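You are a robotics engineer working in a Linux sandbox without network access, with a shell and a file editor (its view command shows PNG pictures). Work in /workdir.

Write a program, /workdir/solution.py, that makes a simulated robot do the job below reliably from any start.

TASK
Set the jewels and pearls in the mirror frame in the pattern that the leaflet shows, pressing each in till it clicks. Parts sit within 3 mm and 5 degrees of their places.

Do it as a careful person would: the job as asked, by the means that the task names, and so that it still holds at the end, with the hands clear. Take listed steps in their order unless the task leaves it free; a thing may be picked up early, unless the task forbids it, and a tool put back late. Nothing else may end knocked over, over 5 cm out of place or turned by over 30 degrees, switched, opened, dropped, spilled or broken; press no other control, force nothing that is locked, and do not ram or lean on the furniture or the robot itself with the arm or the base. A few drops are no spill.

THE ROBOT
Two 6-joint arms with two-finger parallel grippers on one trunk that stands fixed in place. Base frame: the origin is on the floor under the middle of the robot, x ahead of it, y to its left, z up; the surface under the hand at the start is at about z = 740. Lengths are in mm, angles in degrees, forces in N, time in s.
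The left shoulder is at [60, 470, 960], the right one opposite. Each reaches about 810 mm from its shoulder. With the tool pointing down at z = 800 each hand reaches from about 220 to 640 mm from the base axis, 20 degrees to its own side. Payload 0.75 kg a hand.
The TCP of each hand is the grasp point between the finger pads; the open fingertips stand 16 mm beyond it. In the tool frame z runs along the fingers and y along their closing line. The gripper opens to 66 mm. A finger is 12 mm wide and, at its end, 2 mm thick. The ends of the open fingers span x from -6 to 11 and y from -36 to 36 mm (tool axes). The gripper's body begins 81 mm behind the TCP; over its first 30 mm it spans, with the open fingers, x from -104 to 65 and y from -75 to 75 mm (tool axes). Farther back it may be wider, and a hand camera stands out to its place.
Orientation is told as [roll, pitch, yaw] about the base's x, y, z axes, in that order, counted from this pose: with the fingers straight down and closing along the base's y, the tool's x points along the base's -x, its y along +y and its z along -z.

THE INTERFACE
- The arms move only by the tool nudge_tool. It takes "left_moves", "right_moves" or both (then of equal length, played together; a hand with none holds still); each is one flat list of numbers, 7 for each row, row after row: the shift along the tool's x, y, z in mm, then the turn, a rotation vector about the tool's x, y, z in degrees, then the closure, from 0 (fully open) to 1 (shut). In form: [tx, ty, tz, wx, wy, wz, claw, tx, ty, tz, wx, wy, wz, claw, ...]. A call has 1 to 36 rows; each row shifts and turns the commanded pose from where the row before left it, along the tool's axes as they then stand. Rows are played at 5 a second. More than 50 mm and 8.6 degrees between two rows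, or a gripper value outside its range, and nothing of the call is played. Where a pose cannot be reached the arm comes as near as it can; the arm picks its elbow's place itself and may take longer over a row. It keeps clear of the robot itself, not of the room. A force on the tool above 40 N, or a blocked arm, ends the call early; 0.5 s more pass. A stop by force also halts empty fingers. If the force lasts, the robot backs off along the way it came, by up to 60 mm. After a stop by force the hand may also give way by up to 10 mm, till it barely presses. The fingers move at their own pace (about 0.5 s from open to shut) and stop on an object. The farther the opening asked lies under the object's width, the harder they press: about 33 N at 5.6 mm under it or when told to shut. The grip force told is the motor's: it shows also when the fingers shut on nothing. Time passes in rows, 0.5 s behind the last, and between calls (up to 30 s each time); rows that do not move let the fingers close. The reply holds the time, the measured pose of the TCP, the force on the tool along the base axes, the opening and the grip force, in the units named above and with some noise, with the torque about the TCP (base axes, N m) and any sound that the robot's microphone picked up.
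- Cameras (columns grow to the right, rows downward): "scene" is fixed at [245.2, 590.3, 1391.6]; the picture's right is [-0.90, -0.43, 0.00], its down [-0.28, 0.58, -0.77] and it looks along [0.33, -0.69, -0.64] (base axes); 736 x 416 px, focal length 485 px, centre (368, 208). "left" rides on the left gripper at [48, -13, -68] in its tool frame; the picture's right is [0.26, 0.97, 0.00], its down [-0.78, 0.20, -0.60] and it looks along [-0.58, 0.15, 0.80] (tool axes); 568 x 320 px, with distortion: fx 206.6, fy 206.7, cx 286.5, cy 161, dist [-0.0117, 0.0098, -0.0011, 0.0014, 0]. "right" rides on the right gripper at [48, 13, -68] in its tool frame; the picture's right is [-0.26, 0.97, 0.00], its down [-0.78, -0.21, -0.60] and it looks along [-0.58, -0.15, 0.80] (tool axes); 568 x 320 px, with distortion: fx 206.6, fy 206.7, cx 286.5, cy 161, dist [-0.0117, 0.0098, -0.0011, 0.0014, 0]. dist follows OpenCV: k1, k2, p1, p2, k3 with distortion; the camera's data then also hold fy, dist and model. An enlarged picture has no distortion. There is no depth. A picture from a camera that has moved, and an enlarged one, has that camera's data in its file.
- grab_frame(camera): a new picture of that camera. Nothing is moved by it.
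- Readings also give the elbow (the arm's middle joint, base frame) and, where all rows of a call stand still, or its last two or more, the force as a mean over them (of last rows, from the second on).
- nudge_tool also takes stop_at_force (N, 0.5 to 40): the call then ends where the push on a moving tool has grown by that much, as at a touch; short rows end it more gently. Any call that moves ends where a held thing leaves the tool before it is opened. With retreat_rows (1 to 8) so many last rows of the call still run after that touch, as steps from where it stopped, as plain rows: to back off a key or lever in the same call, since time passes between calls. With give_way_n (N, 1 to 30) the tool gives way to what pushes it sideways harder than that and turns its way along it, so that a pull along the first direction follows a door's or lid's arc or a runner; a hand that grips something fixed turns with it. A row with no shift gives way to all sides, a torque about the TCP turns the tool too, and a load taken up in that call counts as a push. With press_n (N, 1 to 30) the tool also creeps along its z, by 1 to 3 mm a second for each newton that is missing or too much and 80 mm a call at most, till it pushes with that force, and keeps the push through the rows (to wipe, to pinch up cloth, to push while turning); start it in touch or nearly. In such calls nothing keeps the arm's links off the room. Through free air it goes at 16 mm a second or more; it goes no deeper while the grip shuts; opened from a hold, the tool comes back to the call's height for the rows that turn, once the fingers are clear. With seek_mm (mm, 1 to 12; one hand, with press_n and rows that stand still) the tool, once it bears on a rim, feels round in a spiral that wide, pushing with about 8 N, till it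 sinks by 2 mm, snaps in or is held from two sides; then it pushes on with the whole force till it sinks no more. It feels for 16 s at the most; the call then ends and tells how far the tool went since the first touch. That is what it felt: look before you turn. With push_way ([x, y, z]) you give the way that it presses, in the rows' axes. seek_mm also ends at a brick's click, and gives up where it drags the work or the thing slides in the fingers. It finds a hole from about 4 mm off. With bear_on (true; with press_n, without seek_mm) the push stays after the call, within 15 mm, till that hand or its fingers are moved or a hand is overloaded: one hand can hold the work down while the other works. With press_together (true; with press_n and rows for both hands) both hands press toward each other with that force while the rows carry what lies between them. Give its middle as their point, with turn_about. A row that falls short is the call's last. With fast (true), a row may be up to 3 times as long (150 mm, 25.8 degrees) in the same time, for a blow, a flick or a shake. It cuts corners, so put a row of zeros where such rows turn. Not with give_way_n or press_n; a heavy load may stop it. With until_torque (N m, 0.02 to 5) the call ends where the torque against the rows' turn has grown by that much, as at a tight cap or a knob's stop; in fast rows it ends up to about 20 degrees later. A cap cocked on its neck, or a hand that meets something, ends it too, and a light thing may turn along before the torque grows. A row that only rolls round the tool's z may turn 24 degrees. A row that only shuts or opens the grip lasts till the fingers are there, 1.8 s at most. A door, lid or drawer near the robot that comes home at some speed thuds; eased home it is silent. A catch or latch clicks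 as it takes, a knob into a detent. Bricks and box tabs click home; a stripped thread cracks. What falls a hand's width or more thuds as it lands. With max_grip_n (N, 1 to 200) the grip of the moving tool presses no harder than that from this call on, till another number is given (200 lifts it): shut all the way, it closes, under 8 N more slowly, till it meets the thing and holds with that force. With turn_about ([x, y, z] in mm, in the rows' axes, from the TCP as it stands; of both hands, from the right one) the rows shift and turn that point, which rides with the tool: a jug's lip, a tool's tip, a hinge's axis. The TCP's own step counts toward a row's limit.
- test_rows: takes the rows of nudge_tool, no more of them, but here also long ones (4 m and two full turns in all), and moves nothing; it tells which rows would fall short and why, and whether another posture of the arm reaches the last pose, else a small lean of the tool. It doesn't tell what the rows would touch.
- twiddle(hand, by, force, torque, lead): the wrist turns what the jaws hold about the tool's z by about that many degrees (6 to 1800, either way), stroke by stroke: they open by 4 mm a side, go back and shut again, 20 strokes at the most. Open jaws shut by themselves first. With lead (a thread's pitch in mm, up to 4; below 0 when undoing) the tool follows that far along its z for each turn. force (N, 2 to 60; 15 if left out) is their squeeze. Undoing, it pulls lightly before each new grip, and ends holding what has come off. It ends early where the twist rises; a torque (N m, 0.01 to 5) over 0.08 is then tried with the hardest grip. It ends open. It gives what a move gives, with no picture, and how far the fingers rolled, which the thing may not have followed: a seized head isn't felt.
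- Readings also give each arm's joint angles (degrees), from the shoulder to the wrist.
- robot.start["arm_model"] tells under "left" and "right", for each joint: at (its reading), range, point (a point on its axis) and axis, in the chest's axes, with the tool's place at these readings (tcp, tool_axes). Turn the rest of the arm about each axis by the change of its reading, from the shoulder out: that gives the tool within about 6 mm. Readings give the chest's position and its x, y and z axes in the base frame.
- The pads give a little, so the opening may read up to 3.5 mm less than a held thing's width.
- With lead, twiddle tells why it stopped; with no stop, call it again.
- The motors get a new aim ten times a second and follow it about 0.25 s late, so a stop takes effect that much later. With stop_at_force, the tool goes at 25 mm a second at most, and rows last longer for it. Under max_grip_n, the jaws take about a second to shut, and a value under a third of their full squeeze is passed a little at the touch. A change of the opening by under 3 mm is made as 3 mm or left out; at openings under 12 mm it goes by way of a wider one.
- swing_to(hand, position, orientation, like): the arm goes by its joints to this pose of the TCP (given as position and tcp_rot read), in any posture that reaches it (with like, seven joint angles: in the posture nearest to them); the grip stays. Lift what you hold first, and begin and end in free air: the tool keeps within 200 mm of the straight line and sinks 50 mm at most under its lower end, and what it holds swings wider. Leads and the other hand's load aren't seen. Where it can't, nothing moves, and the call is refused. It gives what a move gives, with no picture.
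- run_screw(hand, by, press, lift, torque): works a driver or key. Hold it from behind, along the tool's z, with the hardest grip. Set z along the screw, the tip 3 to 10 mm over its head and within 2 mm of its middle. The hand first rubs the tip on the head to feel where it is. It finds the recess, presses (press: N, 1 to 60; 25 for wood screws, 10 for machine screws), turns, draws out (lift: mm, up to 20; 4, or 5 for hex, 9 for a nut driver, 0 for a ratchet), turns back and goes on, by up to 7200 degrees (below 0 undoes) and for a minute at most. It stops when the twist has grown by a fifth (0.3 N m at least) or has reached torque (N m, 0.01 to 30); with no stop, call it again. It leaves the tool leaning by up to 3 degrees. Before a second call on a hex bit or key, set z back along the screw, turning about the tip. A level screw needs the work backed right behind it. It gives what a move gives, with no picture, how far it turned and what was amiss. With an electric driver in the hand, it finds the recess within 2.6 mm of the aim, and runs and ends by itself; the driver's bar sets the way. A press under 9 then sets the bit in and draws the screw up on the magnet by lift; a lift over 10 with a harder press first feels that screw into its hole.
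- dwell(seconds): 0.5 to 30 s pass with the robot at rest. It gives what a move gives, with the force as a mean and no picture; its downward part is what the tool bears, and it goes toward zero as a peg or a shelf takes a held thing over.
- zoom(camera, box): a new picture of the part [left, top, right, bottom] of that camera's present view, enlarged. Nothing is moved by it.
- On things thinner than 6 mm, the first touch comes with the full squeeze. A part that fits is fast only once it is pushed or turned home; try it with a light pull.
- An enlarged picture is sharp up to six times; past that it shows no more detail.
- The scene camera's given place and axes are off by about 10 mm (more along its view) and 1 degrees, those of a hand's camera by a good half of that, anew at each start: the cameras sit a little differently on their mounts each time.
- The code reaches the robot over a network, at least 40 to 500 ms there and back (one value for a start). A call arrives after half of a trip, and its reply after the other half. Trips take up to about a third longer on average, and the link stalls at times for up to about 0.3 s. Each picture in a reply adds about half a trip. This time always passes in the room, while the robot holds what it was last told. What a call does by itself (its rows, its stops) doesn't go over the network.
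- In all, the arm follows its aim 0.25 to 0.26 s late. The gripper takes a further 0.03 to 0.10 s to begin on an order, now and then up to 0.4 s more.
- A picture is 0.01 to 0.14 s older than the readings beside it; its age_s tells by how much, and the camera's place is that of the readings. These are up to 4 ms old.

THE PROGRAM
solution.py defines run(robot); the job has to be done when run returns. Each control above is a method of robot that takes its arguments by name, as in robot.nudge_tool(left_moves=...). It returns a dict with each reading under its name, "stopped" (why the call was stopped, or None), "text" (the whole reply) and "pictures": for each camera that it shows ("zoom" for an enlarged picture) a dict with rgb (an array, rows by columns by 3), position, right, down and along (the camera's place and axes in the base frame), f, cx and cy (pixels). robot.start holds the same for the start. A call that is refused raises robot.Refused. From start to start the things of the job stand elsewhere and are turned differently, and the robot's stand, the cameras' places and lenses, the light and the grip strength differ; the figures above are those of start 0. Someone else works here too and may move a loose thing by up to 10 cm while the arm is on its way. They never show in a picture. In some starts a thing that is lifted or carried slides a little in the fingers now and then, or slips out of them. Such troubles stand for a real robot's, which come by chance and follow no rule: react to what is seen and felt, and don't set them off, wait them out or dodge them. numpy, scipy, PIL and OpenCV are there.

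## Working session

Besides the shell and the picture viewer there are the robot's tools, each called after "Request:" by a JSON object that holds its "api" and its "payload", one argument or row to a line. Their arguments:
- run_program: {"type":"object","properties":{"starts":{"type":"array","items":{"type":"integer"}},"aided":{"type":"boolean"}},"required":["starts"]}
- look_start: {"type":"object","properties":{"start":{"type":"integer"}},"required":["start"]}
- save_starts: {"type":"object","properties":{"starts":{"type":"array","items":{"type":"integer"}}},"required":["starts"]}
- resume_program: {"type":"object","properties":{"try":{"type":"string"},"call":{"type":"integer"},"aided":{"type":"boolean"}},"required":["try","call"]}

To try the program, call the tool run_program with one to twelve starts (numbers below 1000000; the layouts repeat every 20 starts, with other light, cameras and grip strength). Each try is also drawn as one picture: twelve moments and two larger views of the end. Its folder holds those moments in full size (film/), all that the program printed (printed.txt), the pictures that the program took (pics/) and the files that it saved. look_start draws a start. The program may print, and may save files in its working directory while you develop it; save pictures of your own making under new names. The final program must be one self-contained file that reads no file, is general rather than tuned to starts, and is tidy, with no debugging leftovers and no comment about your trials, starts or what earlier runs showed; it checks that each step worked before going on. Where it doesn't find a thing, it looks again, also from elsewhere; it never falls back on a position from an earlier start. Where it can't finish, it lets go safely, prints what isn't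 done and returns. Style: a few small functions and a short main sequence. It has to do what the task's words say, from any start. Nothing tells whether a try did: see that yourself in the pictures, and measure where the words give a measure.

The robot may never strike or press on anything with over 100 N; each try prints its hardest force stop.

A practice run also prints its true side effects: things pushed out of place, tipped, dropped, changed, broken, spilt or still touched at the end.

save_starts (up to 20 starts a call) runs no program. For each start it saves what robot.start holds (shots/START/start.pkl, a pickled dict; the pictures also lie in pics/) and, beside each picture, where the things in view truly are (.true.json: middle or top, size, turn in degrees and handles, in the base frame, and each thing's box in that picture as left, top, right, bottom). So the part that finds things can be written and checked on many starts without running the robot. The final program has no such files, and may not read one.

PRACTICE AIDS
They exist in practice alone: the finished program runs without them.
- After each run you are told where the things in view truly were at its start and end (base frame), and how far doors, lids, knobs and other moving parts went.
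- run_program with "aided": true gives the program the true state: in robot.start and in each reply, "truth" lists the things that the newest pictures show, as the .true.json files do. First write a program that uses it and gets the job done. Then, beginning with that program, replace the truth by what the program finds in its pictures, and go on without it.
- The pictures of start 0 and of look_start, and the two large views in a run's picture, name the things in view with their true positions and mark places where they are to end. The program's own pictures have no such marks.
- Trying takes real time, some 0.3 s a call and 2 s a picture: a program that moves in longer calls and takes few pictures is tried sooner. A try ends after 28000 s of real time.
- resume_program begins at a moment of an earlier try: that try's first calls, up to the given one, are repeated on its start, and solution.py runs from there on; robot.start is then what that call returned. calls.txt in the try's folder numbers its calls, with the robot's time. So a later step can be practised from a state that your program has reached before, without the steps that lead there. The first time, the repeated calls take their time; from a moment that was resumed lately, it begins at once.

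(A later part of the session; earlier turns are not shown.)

```bash
cd /workdir && python3 dev/sum.py 013; python3 dev/m13.py 013 2>&1 | tail -30
```

```text
## 013_start12
  22s slide [-68.8  12.2   0. ] [557.8 -10.2 762.4  -0.7]
  50s slide [-44.1  18.6   0. ] [533.1 -16.6 763.4   1.8]
  88s slide [-0.4 -2.5  0. ] [489.4   4.5 763.9   3.3]
  93s right purple [ 619.8 -297.2] (2, -2) F purp(568,-72,770 y-87 t1) HT
  716s slide [ 73.3 -12.1   0. ] [484.5   1.9 763.7   2.4]
  752s slide [16.2 14.5  0. ] [541.6 -24.7 763.9   3.1]
  783s slide [-14.6   3.7   0. ] [572.4 -13.8 764.1   4.6]
  811s slide [-1.9 -1.3  0. ] [559.7  -8.9 764.2   4.7]
  863s right blue [ 485.9 -235.3] (-2, -1) T ! END [] [559.6  -9.6 764.1   5. ]
## 013_start13
  26s slide [-74.2  21.2   0. ] [563.2 -19.2 759.7  -2.2]
  69s slide [ -4.1 -10.3   0. ] [493.1  12.3 761.8   2.2]
  94s slide [ 3.7 -2.   0. ] [485.3   4.  762.4   2.3]
  228s right purple [ 621.4 -292.2] (2, -2) F purp(562,-63,769 y-86 t0) [.push@292 rce on the tool passed its limit at 40 N (the readings are f] HF [.push@314 rce on the tool passed its limit at 40 N (the readings are f] HF [.push@339 rce on the tool passed its limit at 40 N (the readings are f] HF
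  344s right purple [567.1 -77. ] (2, -2) [.rise@361 rce on the tool passed its limit at 40 N (the readings are f] [.rise@372 heard: pop] F purp(571,-56,771 y-84 t13) HF [.push@488 rce on the tool passed its limit at 40 N (the readings are f] HF [.push@512 rce on the tool passed its limit at 40 N (the readings are f] HF
  517s right purple [572.1 -70.2] (2, -2) [.rise@553 rce on the tool passed its limit at 40 N (the readings are f] [.travel@556 rce on the tool passed its limit at 40 N (the readings are f] [.rise@560 rce on the tool passed its limit at 40 N (the readings are f] [.rise@562 rce on the tool passed its limit at 40 N (the readings are f] [.settle@567 rce on the tool passed its limit at 40 N (the readings are f] [.settle@576 rce on the tool passed its limit at 40 N (the readings are f] [.settle@602 heard: pop] F purp(568,-64,771 y-87 t13) HF HT
  725s right pearl [ 612.  -248.6] (2, -1) [.settle@749 rce on the tool passed its limit at 40 N (the readings are f] T
  1011s right pink [ 558.2 -292.9] (2, 0) [.push@1055 rce on the tool passed its limit at 40 N (the readings are f] F pink(557,12,770 y-28 t1) HT
  1199s slide [ 79.7 -13.8   0. ] [483.5  -5.5 763.7   2.3]
  1241s slide [3.7 9.4 0. ] [559.5 -28.7 763.9   1.3]
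  1300s right blue [ 485.8 -242.7] (-2, -1) T ! END [] [559.4 -28.4 763.9   1.5]
## 013_start14
  22s slide [-69.2  10.2   0. ] [558.2  -8.2 762.6  -1.2]
  51s slide [-45.5  15.7   0. ] [534.5 -13.7 763.2   1.8]
  86s slide [-3.9 -3.1  0. ] [492.9   5.1 763.3   3.5]
  132s left purple [621.  209.9] (2, 2) LOST
  431s right pearl [ 297.1 -459.5] (0, -2) LOST
  516s right pink [ 559.  -296.2] (2, 0) F pink(566,9,770 y-31 t3) HT
  726s slide [ 70.  -11.7   0. ] [488.2   3.5 762.7   2.9]
  756s slide [11.2 19.2  0. ] [547.  -27.4 762.7   4.5]
  784s slide [-2.5  9.7  0. ] [560.7 -17.9 762.7   4.6]
  825s right blue [ 486.8 -232.1] (-2, -1) T ! END [] [560.3 -18.5 762.6   4.6]
## 013_start16
  23s slide [-71.1   8.6   0. ] [560.1  -6.6 762.5   1.2]
  53s slide [-43.5  14.7   0. ] [532.5 -12.7 762.7   2.5]
  88s slide [-3. -1.  0.] [492.    3.  763.5   4.4]
  538s right pink [ 554.6 -291.2] (2, 0) F pink(564,9,770 y-23 t3) HT
  654s right blue [ 555.1 -171.4] (1, -2) F blue(527,-75,771 y-82 t10) HT
  758s slide [ 71.7 -10.    0. ] [488.4   3.4 763.    3.9]
  792s slide [ 6.1 19.2  0. ] [554.  -25.8 763.    6. ] [.shove@811 rce on the tool passed its limit at 40 N (the readings are f]
  821s slide [ 3.4 16.3  0. ] [556.8 -22.8 763.1   5.8] [.shove@836 rce on the tool passed its limit at 40 N (the readings are f]
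  847s slide [ 0.7 14.9  0. ] [559.5 -21.4 763.2   6. ]
  893s right blue [ 484.1 -233.5] (-2, -1) T ! END [] [559.2 -21.8 763.    5.8]
## 013_start17
  22s slide [-70.7  11.3   0. ] [559.7  -9.3 764.4   1.6]
  50s slide [-56.9  13.3   0. ] [545.9 -11.3 764.4   1.8]
  91s slide [-3.5 -6.   0. ] [492.5   8.  765.2   4.5]
  522s right pink [ 554.5 -299.3] (-1, 2) F pink(440,84,770 y-10 t1) HT
  594s left pink [486.4 277.3] (2, 0) F pink(566,14,771 y-58 t6) HF HT
  825s slide [ 71.7 -21.4   0. ] [488.   12.1 762.2   5.5]
  863s slide [13.   5.7  0. ] [546.6 -15.  762.7   7.4]
  909s right blue [ 550.7 -231.7] (-2, -1) T ! END [] [548.  -14.5 762.5   7.7]
## 013_start18
  27s slide [-67.5  12.7   0. ] [556.5 -10.7 762.9  -0.2]
  56s slide [-44.7  18.    0. ] [533.7 -16.  764.2   1.3]
  91s slide [-0.6 -4.4  0. ] [489.6   6.4 764.7   2.7]
  520s right pink [ 485.8 -298.1] (2, 0) [.push@572 rce on the tool passed its limit at 40 N (the readings are f] F pink(564,8,772 y-13 t3) HF HT
  826s slide [ 72.1 -13.7   0. ] [484.4   2.9 763.9   1. ]
  862s slide [11.8 19.1  0. ] [544.7 -29.8 764.1   2. ]
  891s slide [ 1.  11.7  0. ] [555.5 -22.4 764.1   1.7]
  939s right blue [ 485.2 -235.8] (-2, -1) T ! END [] [555.5 -23.2 764.1   1.8]
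## 013_start19
  26s slide [-61.8  17.4   0. ] [550.8 -15.4 763.1   0.7]
  68s slide [-1.5 -4.3  0. ] [490.5   6.3 763.7   4.6]
  77s left purple [613.1 207.1] (-2, -2) LOST
  132s left purple [673.9 192.1] (-2, -2) F purp(418,-70,771 y-174 t1) HT
  212s right purple [ 610.7 -287.3] (2, -2) F purp(576,-61,770 y-88 t2) HT
  548s right pearl [ 614.4 -242. ] (2, -1) F pear(573,-21,771 y-65 t2) HT
  622s right pink [ 484.5 -286.1] (2, 0) F pink(572,19,772 y-29 t0) HT
  885s slide [ 64.1 -21.4   0. ] [486.7   6.  763.2   2.9]
  919s slide [7.5 7.8 0. ] [543.4 -23.2 763.3   4.5]
  923s right blue [ 533.8 -188.2] (-2, 1) F blue(463,15,772 y-70 t11) HF HF HF
  1056s left blue [461.   10.3] (-2, 1) F blue(463,19,771 y-42 t14) HF HF HF
  1185s left blue [459.9  10.8] (-2, 1) F blue(462,21,771 y-40 t16) [.push@1261 ce on the tool passed its limit at 40 N (the readings are fr] HF [.push@1284 ce on the tool passed its limit at 40 N (the readings are fr] HF HF
  1312s left blue [459.3  11.7] (-2, 1) F blue(460,23,771 y-42 t19) HF [.push@1397 ce on the tool passed its limit at 40 N (the readings are fr] HF HF
  1430s left blue [458.5  12.6] (-2, 1) F blue(460,22,771 y-44 t14) HF [.push@1532 ce on the tool passed its limit at 40 N (the readings are fr] HF HF
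  1559s left blue [457.5  14. ] (-2, 1) F blue(458,24,772 y-57 t5) HF HT
  1648s right blue [ 539.3 -244.8] (-2, -1) T ! END [] [538.6 -19.6 763.5   3.8]
## 013_start20
  32s slide [-76.6  16.    0. ] [565.6 -14.  762.7  -1.8]
  67s slide [-64.3  20.6   0. ] [553.3 -18.6 764.1   0.4]
  119s slide [-0.4 -7.   0. ] [489.4   9.  764.9   4.4]
  669s right pink [ 562.3 -286.2] (2, 0) F pink(556,16,770 y-28 t3) HT
  1036s slide [ 82.1 -21.6   0. ] [483.5   7.6 764.2   3.3]
  1088s slide [ 8.  14.9  0. ] [557.6 -28.9 764.4   6.1]
  1122s slide [-2.6  8.3  0. ] [568.2 -22.3 764.2   6. ]
  1180s right blue [ 489.3 -235.7] (-2, -1) T ! END [] [568.1 -22.8 764.1   6.1]
## 013_start21
  25s slide [-63.2  20.2   0. ] [552.2 -18.2 758.7  -0.8]
  67s slide [-0.1 -4.   0. ] [489.1   6.  759.2   3.1]
  82s right purple [ 607.7 -303.9] (2, -2) [.push@121 rce on the tool passed its limit at 40 N (the readings are f] F purp(574,-58,769 y-86 t0) [.push@144 rce on the tool passed its limit at 40 N (the readings are f] HF [.push@166 rce on the tool passed its limit at 40 N (the readings are f] HF HF
  202s right purple [572.2 -69.9] (2, -2) [.rise@221 heard: pop stopped in row 1 (right ha] F purp(583,-49,771 y-84 t13) HF [.push@309 rce on the tool passed its limit at 40 N (the readings are f] HT
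  680s right pink [ 542.2 -307.4] (-1, 2) F pink(440,92,770 y-25 t7) HT
  751s left pink [489.6 266.3] (2, 0) F pink(569,27,770 y-56 t4) HT
  959s slide [ 64.5 -26.2   0. ] [487.7   8.  759.2   6.4]
  992s slide [-3.3  1.4  0. ] [555.5 -19.6 759.2   8.5]
  1036s right blue [ 540.5 -246.6] (-2, -1) T ! END [] [555.5 -20.  759.2   8.6]
## 013_start22
  30s slide [-63.1  10.9   0. ] [552.1  -8.9 761.7  -1.2]
  65s slide [-36.1  15.8   0. ] [525.1 -13.8 762.3   1. ]
  103s slide [-3.3  2.7  0. ] [492.3  -0.7 763.2   1.3]
  400s left pearl [621.7 154.7] (0, -2) F pear(493,-78,771 y-83 t2) HT
  644s left pink [484.5 275. ] (2, 0) F pink(569,6,771 y-58 t7) HF HT
  761s left pink [323.8 515.4] (-1, 2) LOST
  986s slide [67.8 -9.   0. ] [484.3   0.1 762.1   2.7]
  1030s slide [-10.7   2.2   0. ] [562.8 -11.1 762.4  -2.5]
  1086s right blue [ 477.2 -234.7] (-2, -1) F blue(483,-48,771 y-75 t13) HF HF HT ! END [] [561.8 -12.7 762.2  -2. ]
start18 right purple [ 613.4 -294.2] (2, -2) t26 miss2 aim3 set6 gh10.1 [ 1.3 -1.3 -4. ] [ 1.1 -1.1 -4.6] | True 14.1
start18 right pink [ 485.8 -298.1] (2, 0)    t34 miss3 aim2 set11 gh7.6 [ 2.1  0.5 -0.4] [ 1.5 -0.  -2.8] | False None
start19 left purple [673.9 192.1] (-2, -2)   t36 miss3 aim3 set10 gh5.8 [ 1.6 -0.1 -2. ] [ 1.2 -0.5 -2. ] | False None
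start19 right purple [ 610.7 -287.3] (2, -2) t26 miss3 aim3 set14 gh7.5 [ 0.2 -0.8 -1.5] [ 0.8 -0.9 -2.2] | False None
start19 left pearl [617.2 270.5] (0, -2)     t34 miss2 aim2 set4 gh8.6 [ 1.8 -0.6 -0.8] [ 0.7  0.3 -2. ] | True 19.9
start19 right pearl [ 614.4 -242. ] (2, -1)  t26 miss3 aim2 set6 gh7.4 [ 0.9 -0.2 -2.5] [ 0.7 -0.1 -2.9] | False None
start19 right pink [ 484.5 -286.1] (2, 0)    t34 miss2 aim2 set4 gh7.3 [ 1.8  0.2 -1.8] [ 1.5 -0.2 -2.2] | False None
start19 right pink [ 535.3 -301.2] (-1, -2)  t 0 miss4 aim2 set10 gh9.1 [ 1.9 -0.2 -2.8] [ 1.8 -0.4 -3.2] | True 16.9
start19 right blue [ 533.8 -188.2] (-2, 1)   t14 miss2 aim3 set10 gh8.8 [ 0.2  0.8 -2.7] [-0.4  0.8 -3.7] | False None
start19 left blue [461.   10.3] (-2, 1)      t10 miss4 aim2 set10 gh7.1 [ 0.   0.4 -3.9] [ 0.7  0.8 -4.7] | False None
start19 left blue [459.9  10.8] (-2, 1)      t10 miss2 aim3 set12 gh5.4 [ 0.7 -0.6 -3.8] [ 0.2 -0.1 -4.3] | False None
start19 left blue [459.3  11.7] (-2, 1)      t 8 miss2 aim2 set7 gh6.6 [ 1.   0.7 -1.4] [-0.4  0.5 -5.1] | False None
start19 left blue [458.5  12.6] (-2, 1)      t14 miss4 aim2 set11 gh7.2 [ 1.3  0.2 -4.9] [ 1.3  0.4 -5. ] | False None
start19 left blue [457.5  14. ] (-2, 1)      t14 miss2 aim2 set4 gh11.3 [ 0.8 -1.1 -3.5] [ 1.  -0.9 -3.6] | False None
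start20 left purple [559.4 145.2] (2, 2)     t18 miss2 aim2 set5 gh8.0 [ 1.6  1.  -3.4] [ 1.5  1.  -3.7] | True 16.4
start20 left pearl [626.2 154.2] (0, -2)     t32 miss3 aim2 set6 gh8.4 [ 2.2 -0.2 -3.3] [ 1.6 -0.  -3.5] | True 15.0
start20 right pink [ 562.3 -286.2] (2, 0)    t34 miss3 aim4 set8 gh6.2 [ 0.6 -0.5 -0.8] [ 0.5 -0.6 -0.9] [ 2.8 -0.4 -0.4] [ 1.4 -1.2 -1.5] | False None
start21 right purple [ 607.7 -303.9] (2, -2) t26 miss2 aim2 set7 gh6.7 [-0.  -0.4 -3. ] [ 0.2 -0.1 -3.4] | False 19.6
start21 right purple [572.2 -69.9] (2, -2)   t24 miss2 aim4 set11 gh7.8 [3.3 0.5 2.6] [1.2 1.2 0.1] [ 1.5 -0.3 -0.9] [ 1.9 -0.1 -1.3] | False None
start21 right pink [ 542.2 -307.4] (-1, 2)   t28 miss2 aim2 set7 gh7.4 [ 1.2 -0.1 -1.6] [ 1.1 -0.5 -2.1] | False None
start21 left pink [489.6 266.3] (2, 0)       t30 miss2 aim2 set5 gh7.4 [ 1.  -0.3 -1.7] [ 0.3 -0.2 -1.4] | False None
start22 left pearl [621.7 154.7] (0, -2)     t34 miss3 aim2 set8 gh6.8 [ 0.5  0.2 -0.9] [-0.   0.3 -1.9] | False None
start22 left pearl [545.7 212.9] (0, 2)      t 0 miss2 aim2 set8 gh4.8 [ 1.9  0.1 -1.3] [ 2.1  0.3 -1.5] | True 17.8
start22 left pink [484.5 275. ] (2, 0)       t32 miss2 aim2 set8 gh8.1 [ 1.1  0.7 -1.8] [ 1.   0.5 -1.9] | False None
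start22 right blue [ 550.8 -167.4] (-2, 1)   t22 miss2 aim2 set4 gh6.8 [ 1.8 -0.2 -3.6] [ 1.6 -0.1 -3.5] | True 22.2
start22 right blue [ 477.2 -234.7] (-2, -1)  t 6 miss2 aim4 set12 gh10.6 [ 2.3  1.  -0.8] [ 0.4  0.7 -4.7] | False None
purple 43 fail 8 touch [ 1.1 -0.  -2. ] [0.7 0.6 1.6] sunk [ 0.9  0.1 -2.6] [0.6 0.7 1.5] Fs [12.7 17.2 20.  22.8] n [8.5 2.6 2.6 6.8]
pearl 50 fail 2 touch [ 1.2 -0.1 -1.9] [0.5 0.3 0.6] sunk [ 0.9  0.  -2.3] [0.5 0.3 0.5] Fs [13.8 17.9 20.  23.2] n [7.  2.2 2.4 6. ]
pink 30 fail 11 touch [ 1.3 -0.2 -2.3] [0.5 0.3 0.9] sunk [ 1.2 -0.2 -2.7] [0.5 0.3 0.8] Fs [12.2 16.6 18.5 18.9] n [7.  2.2 2.3 7.2]
blue 45 fail 8 touch [ 1.1 -0.1 -2.7] [0.5 0.5 1.1] sunk [ 0.9 -0.1 -3.5] [0.5 0.4 0.7] Fs [12.7 16.9 20.6 22.6] n [7.8 2.3 2.4 7.2]
```

```bash
cd /workdir && awk '/===== right purple \[ 621.4/{f=1} f{print; n++} n>75{exit}' runs/013_start13/out.txt | cut -c1-260
```

```text
===== right purple [ 621.4 -292.2] (2, -2)
.travel r 231 tip [ 596.  -300.   817.9] lag [-5.4  2.1 -1.3  0.7  0.4  0.3] F [-9.8 -4.2  0.5] w 46.10
   spot 13 [('pu', 616, -309), ('pe', 621, -246)] d044
   jewel [ 616.8 -309.   749.9] [ 0.5  0.1  1.3 -0.4  0.  -4.8] 0.59 in hand [15.9 -9.3 86.6] d045 purp(615,-295,758 y-90 t0)
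take purple 46.31 (23 az-1 t24) (24 az4 t24)
.settle r 234 tip [ 619.9 -307.9  771.7] lag [-4.1  2.7 -0.   0.6  0.4 -0.1] F [-7.8 -2.3  2.5] w 46.10
   jewel [ 615.7 -309.3  751.5] [-1.1 -0.3  1.6  0.3  0.   0.2] 0.56 in hand [19.9 -1.5 32.5] d046 purp(615,-295,758 y-90 t0)
   miss [ -5.6  -1.4 -13.8   0.1   1.4   0.5]
.settle r 236 tip [ 615.9 -309.   761.4] lag [-3.4  2.4  0.3  0.6  0.5 -0.1] F [-6.6 -2.4  2.9] w 46.10
.lower r 237 tip [ 615.1 -308.8  758.3] lag [-3.2  2.9 -0.1  0.6  0.4 -0.1] F [-10.2  -3.9   1.7] w 46.10
   jewel [ 616.6 -309.6  750.5] [ 0.8 -0.4 -1.   0.3 -0.   1.4] 0.47 in hand [ 9.3 -0.8 23.7] d047 purp(615,-295,758 y-90 t0)
   miss [ 0.1 -0.8 -1.2  0.2 -0.  -0.1]
.grip r 239 tip [ 616.4 -309.4  758.3] lag [-2.   2.4 -0.   0.8  0.2 -0.1] F [-2.3 -0.8  2.7] w 21.80
   jewel [ 617.1 -309.3  752. ] [ 0.5  0.3  1.5  0.5 -0.  -1.5] 0.52 in hand [ 9.4  0.1 22.1] d048 purp(616,-295,759 y-90 t1)
.rise r 241 tip [ 624.4 -307.5  783.5] lag [ -8.3  -0.9 -18.9  -0.1   2.   -0.2] F [ 2.7  1.3 -4.1] w 21.80
.rise r 242 tip [ 629.7 -305.1  801.8] lag [ -8.3  -0.4 -19.5  -0.1   2.   -0.1] F [ 0.6  0.6 -5.3] w 21.80
.travel r 245 tip [575.4 -68.5 797.7] lag [-1.6  2.7  0.8  0.5  0.2 -0.2] F [-13.3 -11.9   0.7] w 21.80
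.settle r 246 tip [571.9 -71.2 781.4] lag [-1.2  1.7  1.2 -0.   0.3 -0.2] F [-1.  -1.3  1.7] w 21.80
   jewel [573. -71. 775.] [ 0.3 -0.  -0.   0.3 -0.1  0.2] 0.56 in hand [ 9.1  0.1 22.3] d049 purp(566,-59,783 y-86 t1)
   frame [ 0.  -2.9  1.2  0.8 -0.1  0. ] 0.54 d050
   foot [ 3.9  4.1 11.2] [-0.7  0.4] aside [-1.4 -2.2  0.   1.   0.  -0.1] grip height [-1.1 -0.1  6.4]
.settle r 250 tip [567.8 -75.8 774.6] lag [-1.   1.8  1.3  0.2  0.2 -0.2] F [-7.3 -7.1  2.2] w 21.80
   jewel [568.7 -75.4 768.4] [-0.3  0.1  0.2  0.2 -0.1 -0.3] 0.50 in hand [ 9.3  0.3 22. ] d051 purp(564,-62,777 y-86 t1)
   frame [ 0.4 -0.2  0.5  0.3 -0.1 -0. ] 0.59 d052
   foot [1.1 1.3 5.2] [-0.6 -0.8] aside [ 0.1 -0.3  0.  -0.5  0.2  0.2] grip height [-0.8 -0.2  6.2]
.touch r 252 tip [568.1 -75.5 774.2] lag [-0.1  2.7  3.7  0.5 -0.  -0.1] F [0.4 1.  2.2] w 21.80
.touch r 252 tip [566.4 -77.3 769.6] lag [-1.2  1.4  1.5  0.2  0.3 -0.2] F [-12.8 -12.9   2.5] w 21.80
.touch r 253 tip [567.  -76.5 769.1] lag [-0.2  2.7  3.5  0.3  0.  -0.2] F [-1.5 -1.4  2.3] w 21.80
.touch r 254 tip [567.2 -76.4 767.5] lag [ 0.5  3.3  4.5  0.7 -0.2 -0.1] F [2.4 4.  3.6] w 21.80
   touched [ 0.6  0.9 -1.6]
.push r 256 tip [566.6 -76.8 767.2] lag [ 7.9  7.1 18.   1.5 -2.   0.3] F [-5.3 -6.5  7.2] w 21.80
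   sunk [-0.   0.4 -2. ] purp(563,-63,770 y-86 t1)
.push r 258 tip [566.6 -76.7 766.9] lag [14.7 11.2 31.   2.3 -3.6  0.6] F [-1.5 -3.4 13.4] w 21.80
.push r 259 tip [566.6 -76.7 766.8] lag [18.7 13.5 38.5  2.9 -4.4  0.8] F [ 6.9  4.9 15. ] w 21.80
.push r 261 tip [566.6 -76.6 765.8] lag [22.7 16.1 44.7  3.9 -5.   0.7] F [ 7.6  5.5 17.4] w 21.80 heard: snap
.push r 262 tip [566.5 -76.6 765.6] lag [26.6 18.9 52.5  4.4 -5.9  0.8] F [ 2.2 -0.9 22. ] w 21.80
.push r 264 tip [566.5 -76.5 765.5] lag [30.8 21.5 59.6  4.9 -6.8  1. ] F [10.8  7.7 25.7] w 21.80
.push r 266 tip [566.2 -76.9 765.9] lag [ 5.5  5.9 14.9  1.5 -0.9 -0.3] F [-5.2 -5.8  8. ] w 21.80
   pressed False purp(562,-63,769 y-86 t0)
.push r 268 tip [566.2 -76.6 763.1] lag [-1.1  2.3 -1.6  0.3  0.6 -0.2] F [5.  4.8 0.5] w 33.00
.rise r 270 tip [570.8 -73.1 782.1] lag [ -5.1  -2.3 -21.9  -1.2   1.7  -0. ] F [ 0.2  0.1 -6. ] w 33.00
.rise r 271 tip [575.6 -68.9 803.5] lag [ -4.4  -1.9 -20.9  -1.    1.7  -0.2] F [ 5.8  5.5 -5.6] w 33.00
.travel r 272 tip [565.8 -75.4 798.4] lag [ 0.3  0.1  0.8  0.1  0.3 -0.4] F [-14.4 -11.3   0.8] w 33.00
.settle r 274 tip [567.  -75.2 790. ] lag [-1.4  1.   1.3  0.   0.2 -0.5] F [-8.5 -6.8  1.9] w 33.00
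   frame [-0.4  0.   0.5  0.1  0.   0. ] 0.52 d053
.settle r 277 tip [569.5 -75.4 787.5] lag [ 0.8  2.2  3.9  0.5 -0.1 -0.5] F [-4.6 -3.4  3.2] w 0.00
.settle r 280 tip [566.3 -77.1 782.4] lag [-0.6  1.3  0.8  0.2  0.3 -0.4] F [-15.1 -12.2   2.1] w 0.00
.touch r 280 tip [566.4 -77.  782.3] lag [-0.   1.8  3.2  0.4  0.1 -0.4] F [-8.8 -6.   1.7] w 0.00
.touch r 281 tip [566.8 -76.6 781.7] lag [ 0.9  2.7  5.1  0.7 -0.2 -0.4] F [-1.9 -2.5  2.3] w 0.00
.push r 283 tip [564.7 -78.2 777.3] lag [10.8 10.7 25.5  2.6 -2.4 -0.3] F [-3.5 -3.3 11.4] w 0.00
.push r 285 tip [564.9 -78.2 777. ] lag [14.3 13.4 36.4  3.2 -3.2 -0.3] F [ 5.7  5.8 18.9] w 0.00
.push r 286 tip [565.  -78.2 776.9] lag [17.9 16.2 43.5  3.9 -4.2 -0.3] F [15.3 13.2 21.9] w 0.00
.push r 288 tip [564.6 -78.4 776.9] lag [21.1 18.9 50.6  4.6 -5.  -0.3] F [-5.5 -4.5 22.5] w 0.00
.push r 289 tip [564.8 -78.4 776.5] lag [24.8 21.7 56.9  5.2 -5.8 -0.3] F [15.3 12.6 29. ] w 0.00
.push r 291 tip [563.3 -79.4 776.5] lag [27.  23.7 64.   5.7 -6.1 -0.4] F [-6.1 -4.2 27.7] w 0.00
.push r 292 tip [565.2 -82.4 777.9] lag [32.3 23.4 71.7  6.2 -7.  -0.5] F [-8.7 -7.6  1. ] w 0.00 stopped in row 3 (right hand): the force on the tool passed its limit at 40 N (the readings are from after the stop); the commanded pose is now the measured one
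.push r 293 tip [565.7 -79.8 777.5] lag [ 4.5  3.1 13.1  1.  -0.8 -0.3] F [-0.1 -1.7  8.6] w 0.00
   pressed home False d054
.rise r 294 tip [565.6 -79.8 778. ] lag [ -1.   -1.4 -11.5  -0.6   0.8  -0.2] F [ 3.6  2.5 -1.6] w 0.00
.rise r 296 tip [567.5 -74.6 795.7] lag [ -4.6  -0.4 -18.   -1.    1.2   0. ] F [ 3.2  3.5 -4.4] w 0.00
.travel r 297 tip [566.1 -75.3 799.7] lag [-0.3  2.3  3.1  0.4 -0.4  0.1] F [-11.4  -9.2   0.5] w 33.00
.settle r 299 tip [566.6 -74.5 789.9] lag [-2.1  3.9  3.5  0.2 -0.1  0.1] F [-3.4 -2.4  2.1] w 33.00
   frame [-0.5  0.   0.4  0.1 -0.  -0.1] 0.52 d055
.settle r 302 tip [566.7 -77.1 783.8] lag [-2.2  3.6  2.5  0.1 -0.  -0. ] F [-13.8 -10.7   1.2] w 0.00
.touch r 302 tip [566.9 -76.2 781.7] lag [-1.5  4.9  2.9  0.4 -0.2  0. ] F [-14.  -12.6   1.2] w 0.00
.touch r 303 tip [567.1 -76.3 779.9] lag [-0.8  5.3  3.6  0.6 -0.3  0.1] F [2.4 1.9 1.8] w 0.00
.touch r 304 tip [566.8 -76.9 778.3] lag [-0.6  5.1  4.5  0.4 -0.5  0.1] F [-8.5 -6.9  2.2] w 0.00
.touch r 305 tip [566.9 -76.8 777.9] lag [-0.   5.7  6.5  0.6 -0.6  0.1] F [-11.3  -8.4   3.2] w 0.00
.push r 307 tip [566.8 -76.9 777.3] lag [12.2 15.4 31.   3.2 -3.4  0.1] F [ 2.4  1.8 13.7] w 0.00
.push r 309 tip [566.4 -77.2 777.1] lag [15.3 17.8 38.4  3.6 -4.1  0.1] F [-5.  -3.8 16.1] w 0.00
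.push r 310 tip [566.4 -77.1 777. ] lag [18.7 20.6 45.3  4.4 -5.   0.2] F [19.9 16.1 20. ] w 0.00
.push r 312 tip [564.7 -78.5 776.8] lag [20.6 22.1 52.   4.6 -5.4  0.1] F [-7.5 -6.  22.5] w 0.00
.push r 313 tip [564.9 -78.4 776.6] lag [24.3 24.9 58.6  5.3 -6.1  0.2] F [21.7 16.3 29.3] w 0.00
.push r 314 tip [564.6 -78.8 777.9] lag [27.5 27.6 66.8  6.  -7.   0.1] F [-5.2 -4.3 -0.2] w 0.00 stopped in row 4 (right hand): the force on the tool passed its limit at 40 N (the readings are from after the stop); the commanded pose is now the measured one
.push r 316 tip [565.  -78.5 777.3] lag [ 2.9  7.6 14.6  1.2 -1.1  0.3] F [1.3 1.1 8.1] w 0.00
   pressed home False d056
```

```bash
cd /workdir && awk '/===== right purple \[ 607.7/{f=1} f{print; n++} n>60{exit}' runs/013_start21/out.txt | tail -32 | cut -c1-260; grep -n -i "snap" runs/013_start21/calls.txt | head; head -c 600 runs/013_start21/calls.txt
```

```text
.touch r 110 tip [573.5 -69.4 764.9] lag [-1.7  1.8  0.9  0.   0.4 -0. ] F [-11.5 -11.6   1.5] w 22.00
.touch r 110 tip [573.7 -69.2 764.6] lag [-1.   2.5  3.1  0.3  0.2  0. ] F [-5.6 -6.5  2.8] w 22.00
.touch r 111 tip [573.5 -69.5 762.8] lag [-0.7  2.7  3.8  0.4  0.1  0. ] F [-11.1 -10.3   2.6] w 22.00
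.touch r 112 tip [573.6 -69.4 762.7] lag [-0.1  3.2  6.2  0.5 -0.1 -0. ] F [-7.4 -7.7  4.4] w 22.00
   touched [ 0.2 -0.3 -3. ]
.push r 114 tip [573.6 -69.2 762.3] lag [ 8.1  8.4 20.9  1.6 -2.2  0.4] F [10.8  9.7  9.5] w 22.00
   sunk [ 0.2 -0.  -3.4] purp(575,-58,770 y-86 t1)
.push r 115 tip [573.6 -68.8 762.2] lag [15.3 13.2 35.3  2.7 -3.9  0.8] F [13.8 12.8 12.9] w 22.00
.push r 117 tip [573.4 -68.8 762.1] lag [19.3 16.1 43.2  3.3 -4.8  1. ] F [16.1 14.1 15.9] w 22.00
.push r 118 tip [572.7 -69.4 761.9] lag [23.  18.2 50.9  4.1 -5.4  0.9] F [ 2.8  0.  18.1] w 22.00
.push r 120 tip [572.4 -69.2 760.8] lag [27.  21.1 57.4  4.8 -6.3  0.8] F [16.9 13.1 19.6] w 22.00 heard: snap
.push r 121 tip [572.1 -70.2 761.1] lag [31.2 23.2 66.4  5.3 -7.3  0.9] F [-6.4 -7.6 -0.2] w 22.00 stopped in row 4 (right hand): the force on the tool passed its limit at 40 N (the readings are from after the stop); the commanded pose is now the measured one
.push r 123 tip [572.5 -70.  760.6] lag [ 5.   6.4 16.7  1.7 -1.3 -0.2] F [ 7.1  8.3 11.3] w 22.00
   pressed False purp(574,-58,769 y-86 t0)
.push r 125 tip [573.1 -70.7 758.4] lag [-1.3  1.4  0.5  0.2  0.4  0.1] F [-8.8 -8.4  1.8] w 32.80
.rise r 126 tip [578.2 -66.3 778.7] lag [ -4.8  -2.6 -19.2  -1.1   1.5   0.2] F [-0.7 -0.5 -4.9] w 32.80
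.rise r 127 tip [582.8 -61.9 797.8] lag [ -4.2  -1.9 -19.8  -1.    1.6   0.1] F [ 6.5  7.7 -5.8] w 32.80
.travel r 129 tip [569.  -66.  797.9] lag [-0.4  0.4  3.7  0.4 -0.2 -0. ] F [-15.1 -11.8   0.8] w 32.80
.settle r 131 tip [574.2 -68.8 784.9] lag [-0.8  0.8  3.1  0.   0.1 -0. ] F [-15.  -11.1   2. ] w 32.80
   frame [-1.3 -0.1 -0.1  0.1  0.  -0.5] 0.55 d023
.settle r 133 tip [571.8 -68.9 781.4] lag [-1.2  1.1  3.5 -0.2  0.1 -0.1] F [-14.2 -11.2   1.9] w 0.00
.touch r 134 tip [573.1 -68.  780.8] lag [ 0.5  2.5  5.6  0.1 -0.3 -0.1] F [-10.6  -7.5   3.1] w 0.00
.touch r 135 tip [573.3 -67.8 779.6] lag [ 1.2  3.1  6.9  0.4 -0.6 -0.1] F [-8.9 -7.1  1.9] w 0.00
.touch r 136 tip [571.2 -68.9 775.5] lag [-0.4  2.3  5.1  0.2 -0.1 -0.1] F [-13.  -10.9   1.1] w 0.00
.touch r 136 tip [571.5 -68.3 774.6] lag [ 0.5  3.4  6.7  0.4 -0.4 -0.1] F [-6.  -4.5  2.4] w 0.00
.push r 139 tip [570.5 -69.1 772.9] lag [13.2 13.4 33.2  3.2 -3.3  0.1] F [ 8.3  6.3 14.7] w 0.00
.push r 140 tip [570.4 -69.2 772.7] lag [16.8 16.5 42.2  3.9 -4.2  0.1] F [ 2.3  2.3 16.9] w 0.00
.push r 142 tip [570.3 -69.4 772.5] lag [20.5 19.3 49.7  4.5 -5.1  0.1] F [14.2 13.  21.9] w 0.00
.push r 143 tip [569.5 -69.8 772.4] lag [23.6 21.9 57.1  5.1 -5.7  0.2] F [ 7.8  6.5 25.1] w 0.00
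.push r 144 tip [569.9 -71.9 774.1] lag [27.9 23.1 66.1  5.8 -6.8  0.1] F [-13.1 -10.3   0.5] w 0.00 stopped in row 4 (right hand): the force on the tool passed its limit at 40 N (the readings are from after the stop); the commanded pose is now the measured on
.push r 146 tip [571.  -71.1 773.3] lag [ 5.5  4.8 16.4  1.4 -1.3  0.1] F [ 2.4  2.3 10.3] w 0.00
   pressed home False d024
1 2.5 s nudge_tool
2 2.6 s zoom
3 5.1 s nudge_tool
4 5.2 s zoom
5 5.4 s grab_frame
6 5.8 s zoom
7 6.0 s grab_frame
8 9.6 s nudge_tool
9 9.7 s zoom
10 11.0 s zoom
11 13.5 s nudge_tool
12 13.6 s zoom
13 15.8 s nudge_tool
14 16.8 s nudge_tool
15 19.9 s nudge_tool
16 22.6 s nudge_tool
17 22.7 s zoom
18 25.4 s nudge_tool
19 25.4 s zoom
20 28.2 s nudge_tool
21 29.0 s nudge_tool
22 32.0 s nudge_tool
23 34.8 s nudge_tool
24 34.9 s zoom
25 37.8 s nudge_tool
26 38.6 s nudge_tool
27 39.4 s nudge_tool
28 40.2 s nudge_tool
29 41.2 s nudge_tool
30 42.0 s nudge_tool
31 43.2 s nudge_tool
32 44.2 s nudge_tool
```

```bash
cd /workdir && awk '/===== right blue \[ 533.8/{f=1} f{print; n++} n>95{exit}' runs/013_start19/out.txt | cut -c1-230
```

```text
===== right blue [ 533.8 -188.2] (-2, 1)
.travel r 926 tip [ 519.8 -195.5  818.1] lag [-3.   0.4  0.4  0.3  0.4  0.1] F [-9.7 -5.9 -0.5] w 45.60
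   spot 3 [('bl', 539, -245), ('bl', 541, -184)] d172
   jewel [ 541.9 -185.3  749.5] [ 1.  -0.8  0.2 -0.3 -0.1  7.8] 0.68 in hand [ 0.4 -2.3 88.4] d173 blue(550,-175,758 y-90 t0)
take blue 20.53 (10 az31 t14) (10 az50 t14)
.settle r 929 tip [ 542.9 -184.2  770.4] lag [-2.8  0.7  1.  -0.1  0.2 -0.1] F [-7.9 -3.6  3.9] w 45.60
   jewel [ 542.5 -185.2  750.2] [0.6 0.1 0.6 0.3 0.1 1.6] 0.65 in hand [13.7 -0.4 35.3] d174 blue(550,-175,758 y-90 t0)
   miss [ -2.6  -2.2 -13.8  -0.1   1.5   0.1]
.settle r 931 tip [ 540.3 -186.3  758.6] lag [-3.4  0.1 -0.3 -0.1  0.6 -0.2] F [-10.3  -5.1   3.1] w 45.60
.lower r 932 tip [ 541.6 -185.4  758.6] lag [-1.5  1.2  1.4  0.1  0.1 -0.2] F [-5.3 -3.2  2.5] w 45.60
.lower r 933 tip [ 542.7 -184.7  758.6] lag [ 0.   2.2  3.   0.4 -0.3 -0.2] F [-3.  -2.1  2.2] w 45.60
.lower r 934 tip [ 541.8 -185.2  756.7] lag [-0.5  2.   2.6  0.3 -0.2 -0.2] F [-3.7 -2.5  2.9] w 45.60
   jewel [ 542.7 -185.   749.6] [ 0.3  0.1 -0.6  0.1  0.2  0.3] 0.61 in hand [ 8.4 -0.4 23.1] d175 blue(550,-175,758 y-90 t0)
   miss [-1.2 -1.1 -0.6 -0.3  0.4  0.1]
.grip r 936 tip [ 540.8 -185.3  754.8] lag [-1.4  1.8  0.7  0.4  0.1 -0.2] F [-2.5 -1.9  2. ] w 22.40
   jewel [ 542.4 -184.6  749.3] [-0.2  0.4 -0.2  0.   0.1  0.3] 0.63 in hand [ 7.2 -0.3 21.8] d176 blue(550,-175,759 y-90 t0)
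.rise r 938 tip [ 549.6 -180.8  782.9] lag [ -7.4  -2.3 -19.   -0.9   1.9  -0.1] F [ 1.   0.  -5.8] w 22.40
.rise r 939 tip [ 555.8 -177.5  801.3] lag [ -6.5  -2.  -20.5  -0.9   2.1  -0. ] F [-0.4 -0.3 -5.7] w 22.40
.travel r 941 tip [464.9   7.  798.8] lag [-1.3  1.  -0.8 -0.4  0.1  0. ] F [-10.8 -13.6   0.7] w 22.40
.settle r 943 tip [461.1  10.8 779.4] lag [-1.   0.2 -1.9 -0.8  0.2 -0.3] F [-11.1 -12.4   2.7] w 22.40
   jewel [462.6  12.2 774. ] [ 0.1  0.1  0.1  0.   0.  -0.1] 0.44 in hand [ 7.  -0.3 21.7] d177 blue(466,20,784 y-71 t1)
   frame [ 0.9 -0.2 -0.3 -0.   0.   0.1] 0.58 d178
   foot [ 2.1  2.6 11. ] [-0.5 -0.6] aside [ 0.1 -0.4  0.   0.2 -0.2  0.2] grip height [-1.9  0.2  5.4]
.settle r 946 tip [460.1   9.2 775.5] lag [-0.7 -0.1 -0.  -0.6  0.1 -0.1] F [ -9.8 -11.6   2.1] w 22.40
.settle r 948 tip [459.7   9.3 774. ] lag [-1.1 -0.2  0.1 -0.5  0.2 -0.1] F [-10.7 -13.4   1.7] w 22.40
   jewel [463.2  11.8 765.1] [ 1.9  1.4 -3.5 -1.1 -1.  -4.3] 0.36 in hand [ 5.7 -1.1 25.7] d179 blue(465,18,778 y-70 t1)
   frame [ 0.4 -0.1 -0.1  0.1 -0.   0.1] 0.56 d180
   foot [2.6 1.8 1.8] [-1.1  0.9] aside [-2.  -1.7  0.   0.9  1.1  0. ] grip height [-4.2  0.4  9. ]
.settle r 951 tip [459.9   8.9 778.4] lag [ 1.1  0.3  1.7 -0.2  0.1 -0.2] F [-5.7 -6.4  2.9] w 22.40
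.settle r 953 tip [457.5   8.8 777.2] lag [ 0.1  0.7  1.4 -0.3  0.1  0.1] F [-5.3 -5.9  2.5] w 22.40
.settle r 955 tip [456.8   8.  775.5] lag [-1.1  0.2 -0.4 -0.7  0.1 -0.3] F [-11.8 -12.1   1.4] w 22.40
.settle r 957 tip [458.    8.9 776.8] lag [-0.3  0.9  0.3 -0.3 -0.1  0.1] F [0.4 1.4 2.1] w 22.40
.settle r 959 tip [458.5   9.2 778.8] lag [ 0.   1.6  2.2 -0.4 -0.  -0.4] F [-4.7 -5.2  2.3] w 22.40
   jewel [461.7  12.1 770.1] [-0.2  0.2  0.2 -0.1  0.2  0.9] 0.36 in hand [ 5.7 -0.8 25.5] d181 blue(464,17,783 y-71 t2)
   frame [ 0.2 -0.  -0.1  0.2 -0.   0.1] 0.54 d182
   foot [1.3 2.2 6.9] [-0.2 -0.1] aside [ 0.2 -0.8  0.   0.4 -0.2  0.3] grip height [-4.2  0.2  8.8]
.touch r 960 tip [459.    9.7 777.2] lag [ 1.   2.6  3.1 -0.1 -0.2 -0.4] F [-2.2 -2.7  2.2] w 22.40
.touch r 961 tip [457.5   8.1 773.2] lag [ 0.1  1.6  1.5 -0.2 -0.1 -0.4] F [ -9.6 -10.7   0.6] w 22.40
.touch r 962 tip [457.3   8.2 771.6] lag [ 0.3  2.1  2.4 -0.  -0.2 -0.3] F [-3.  -3.3  2. ] w 22.40
.touch r 963 tip [456.7   7.4 769.4] lag [ 0.1  1.9  2.6  0.  -0.2 -0.3] F [-7.9 -9.5  3.6] w 22.40
.touch r 964 tip [456.8   7.5 769.3] lag [ 0.7  2.6  5.   0.2 -0.3 -0.3] F [-0.5  0.   3.3] w 22.40
.touch r 965 tip [456.9   7.6 769.3] lag [ 1.3  3.1  7.5  0.5 -0.4 -0.3] F [-10.4 -12.9   6.2] w 22.40
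   touched [-0.5  0.7 -2.7]
.push r 966 tip [456.5   7.2 768.4] lag [ 5.3  9.2 17.   1.6 -1.5  0.1] F [-7.2 -7.7 10. ] w 22.40
   sunk [-0.9  0.2 -3.7] blue(462,15,773 y-70 t2)
.push r 968 tip [456.6   7.6 767.5] lag [ 9.9 15.7 29.1  3.1 -2.7 -0.1] F [-3.6 -2.7 14.3] w 22.40
.push r 970 tip [456.8   7.3 767. ] lag [12.7 19.1 36.1  3.8 -3.3 -0.1] F [-2.  -2.2 17. ] w 22.40
.push r 971 tip [457.1   7.5 766.2] lag [15.8 23.  42.5  4.6 -3.9  0. ] F [12.1 14.5 21.3] w 22.40
.push r 973 tip [456.9   7.3 765.7] lag [18.4 26.5 49.4  5.4 -4.5 -0. ] F [ 8.  10.1 23.6] w 22.40
.push r 974 tip [455.5   5.7 763.5] lag [19.9 28.7 54.   5.9 -4.9 -0. ] F [ 2.2  5.1 23.6] w 22.40
.push r 976 tip [455.4   5.1 762.3] lag [22.5 31.8 61.2  6.5 -5.5  0.2] F [10.4 14.8 31.5] w 22.40
.push r 978 tip [455.6   4.9 763.2] lag [ 3.3  5.2 14.9  0.6 -0.7 -0.3] F [-8.1 -9.1 14.3] w 22.40
   pressed False blue(463,15,772 y-70 t11)
.push r 980 tip [454.8   8.1 763.8] lag [-1.9  2.6  2.6 -0.4  0.2 -0. ] F [-5.2 -5.7  3.1] w 32.40
.rise r 982 tip [459.6  10.4 776. ] lag [ -4.8  -4.3 -24.3  -2.    1.5  -0.4] F [ 1.3  1.3 -5.1] w 32.80
.rise r 983 tip [465.1  16.9 802.1] lag [ -4.3  -3.8 -24.8  -1.9   1.6  -0.4] F [ 0.4  0.9 -5.8] w 32.80
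.travel r 986 tip [ 260.5 -322.2  830. ] lag [ 1.8  4.9 -2.1  0.4  0.1 -0.4] F [ 5.3  4.  -4.9] w 32.80
.travel l 989 tip [451.9  11.  798.7] lag [-1.8  0.4 -1.6  0.9 -0.4  0.1] F [-10.7  12.    0.5] w 32.80
.settle l 991 tip [461.8  11.2 792. ] lag [-0.8  0.7 -0.1  0.8 -0.4 -0. ] F [-7.8  8.2  2.4] w 32.80
   frame [ 0.2 -0.3 -0.5  0.   0.1  0.2] 0.57 d183
.settle l 993 tip [460.1  11.8 786.2] lag [-0.8  0.9  1.2  0.6 -0.2  0. ] F [-7.1  7.7  2.9] w 0.00
.touch l 994 tip [460.3  11.2 784.1] lag [-0.1 -0.2  1.6  0.4 -0.5  0. ] F [-5.6  7.7  2.9] w 0.00
.touch l 995 tip [460.   12.2 780.4] lag [ 0.1  0.3  0.4  0.7 -0.7  0.1] F [-8.1 10.   2.2] w 0.00
.touch l 996 tip [460.1  12.2 780. ] lag [ 0.7 -0.3  2.6  0.6 -0.7  0.1] F [-10.   11.2   3.5] w 0.00
.touch l 997 tip [460.4  11.7 779.8] lag [ 1.5 -1.3  4.8  0.4 -0.9  0.2] F [ 3.7 -3.9  4.8] w 0.00
.push l 999 tip [460.2  12.5 779.6] lag [ 9.9 -9.2 25.2 -1.9 -3.2  0. ] F [ 10.8 -10.1  16.4] w 0.00
.push l 1000 tip [460.3  13.7 779.5] lag [ 12.5 -10.7  31.2  -2.3  -3.4   0.2] F [-5.3  7.2 19.3] w 0.00
.push l 1002 tip [460.3  13.2 779.3] lag [ 14.9 -13.7  36.9  -3.1  -4.    0.1] F [ 0.5  1.8 23. ] w 0.00
.push l 1003 tip [460.4  13.2 779.2] lag [ 17.5 -16.3  42.8  -3.7  -4.6   0.1] F [ 10.3 -12.5  28. ] w 0.00
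.push l 1004 tip [460.1  13.7 779.1] lag [ 19.9 -18.5  48.5  -4.2  -5.    0.3] F [ 2.3 -1.1 28.3] w 0.00
.push l 1006 tip [460.2  13.8 779. ] lag [ 22.5 -21.   54.1  -4.7  -5.6   0.3] F [ 0.8 -0.8 32.5] w 0.00
.push l 1009 tip [460.4  12.4 779.3] lag [ 4.8 -4.  12.2 -0.6 -1.7  0.2] F [ 6.7 -8.4 10.2] w 0.00
   pressed home False d184
.rise l 1010 tip [459.6  13.1 779.5] lag [ -0.8   2.1 -11.6   1.2  -0.1   0. ] F [ 8.7 -9.2 -1.5] w 0.00
.rise l 1011 tip [460.3  10.5 794.8] lag [ -4.8   4.9 -20.2   2.4   0.8   0.1] F [ 0.2  0.  -4.6] w 0.00
.travel l 1012 tip [457.1  13.6 794.6] lag [-2.1  1.  -4.1  0.6 -0.3  0.1] F [-2.5  3.  -0.3] w 32.80
.settle l 1014 tip [463.4   8.7 798.3] lag [ 0.3 -0.8  3.8  0.2 -0.8  0. ] F [ 1.  -1.3  3.2] w 32.80
   frame [-0.3  0.1 -0.4  0.1 -0.  -0. ] 0.56 d185
.settle l 1017 tip [458.8  14.3 782.5] lag [-0.8  1.8  1.3  0.6 -0.4 -0.1] F [-5.5  6.6  1.9] w 0.00
.settle l 1019 tip [459.3  11.9 785.2] lag [-1.1  1.6  2.   0.8 -0.6 -0. ] F [-7.9  8.3  1.9] w 0.00
.touch l 1020 tip [458.8  12.5 781. ] lag [-1.2  1.7  0.3  0.9 -0.6 -0. ] F [-10.7  13.1   1.8] w 0.00
.touch l 1021 tip [459.3  11.9 779.9] lag [-0.1  0.6  1.7  0.7 -0.7 -0. ] F [-8.1  9.6  2.7] w 0.00
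.touch l 1022 tip [459.9  11.5 780. ] lag [ 0.9 -0.4  4.3  0.4 -1.  -0.1] F [-1.3  2.   5.3] w 0.00
.touch l 1022 tip [460.   11.  779.6] lag [ 1.5 -1.4  6.4  0.1 -1.3 -0. ] F [ 3.8 -4.3  9.2] w 0.00
.push l 1024 tip [459.8  12.2 779.6] lag [10.  -8.9 26.2 -1.8 -3.1 -0. ] F [-2.9  4.  17.5] w 0.00
.push l 1026 tip [459.5  12.7 779.6] lag [ 12.  -10.8  32.1  -2.2  -3.5  -0.1] F [-6.8  8.3 20.4] w 0.00
.push l 1027 tip [459.7  12.6 779.5] lag [ 14.7 -13.4  37.8  -3.   -4.   -0. ] F [ 1.  -0.2 24. ] w 0.00
.push l 1029 tip [459.9  12.5 779.4] lag [ 17.5 -16.1  43.5  -3.7  -4.7   0. ] F [ 11.1 -10.6  29.1] w 0.00
.push l 1030 tip [459.9  12.9 779.3] lag [ 20.1 -18.4  49.3  -4.2  -5.3   0. ] F [ 6.2 -6.5 32.3] w 0.00
.push l 1033 tip [459.7  12.5 779.5] lag [ 4.4 -3.  12.9 -0.3 -1.6  0.2] F [-6.7  9.6  8.9] w 0.00
   pressed home False d186
.rise l 1034 tip [458.9  12.6 779.6] lag [ -1.1   2.4 -10.8   1.3  -0.2   0.1] F [ 12.9 -14.7   0.1] w 0.00
.rise l 1035 tip [460.    9.1 795. ] lag [ -4.7   4.2 -19.1   1.9   0.4  -0.1] F [  8.7 -10.1  -4.1] w 0.00
.travel l 1036 tip [457.1  14.4 796.3] lag [-1.8  1.8 -2.4  0.9 -0.5 -0. ] F [-9.7 11.4  1. ] w 32.80
.settle l 1038 tip [460.7   9.9 793.9] lag [-2.   1.3  1.   0.8 -0.4 -0.2] F [-6.1  6.7  3. ] w 32.80
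   frame [-0.1  0.2 -0.1  0.  -0.1 -0. ] 0.56 d187
```

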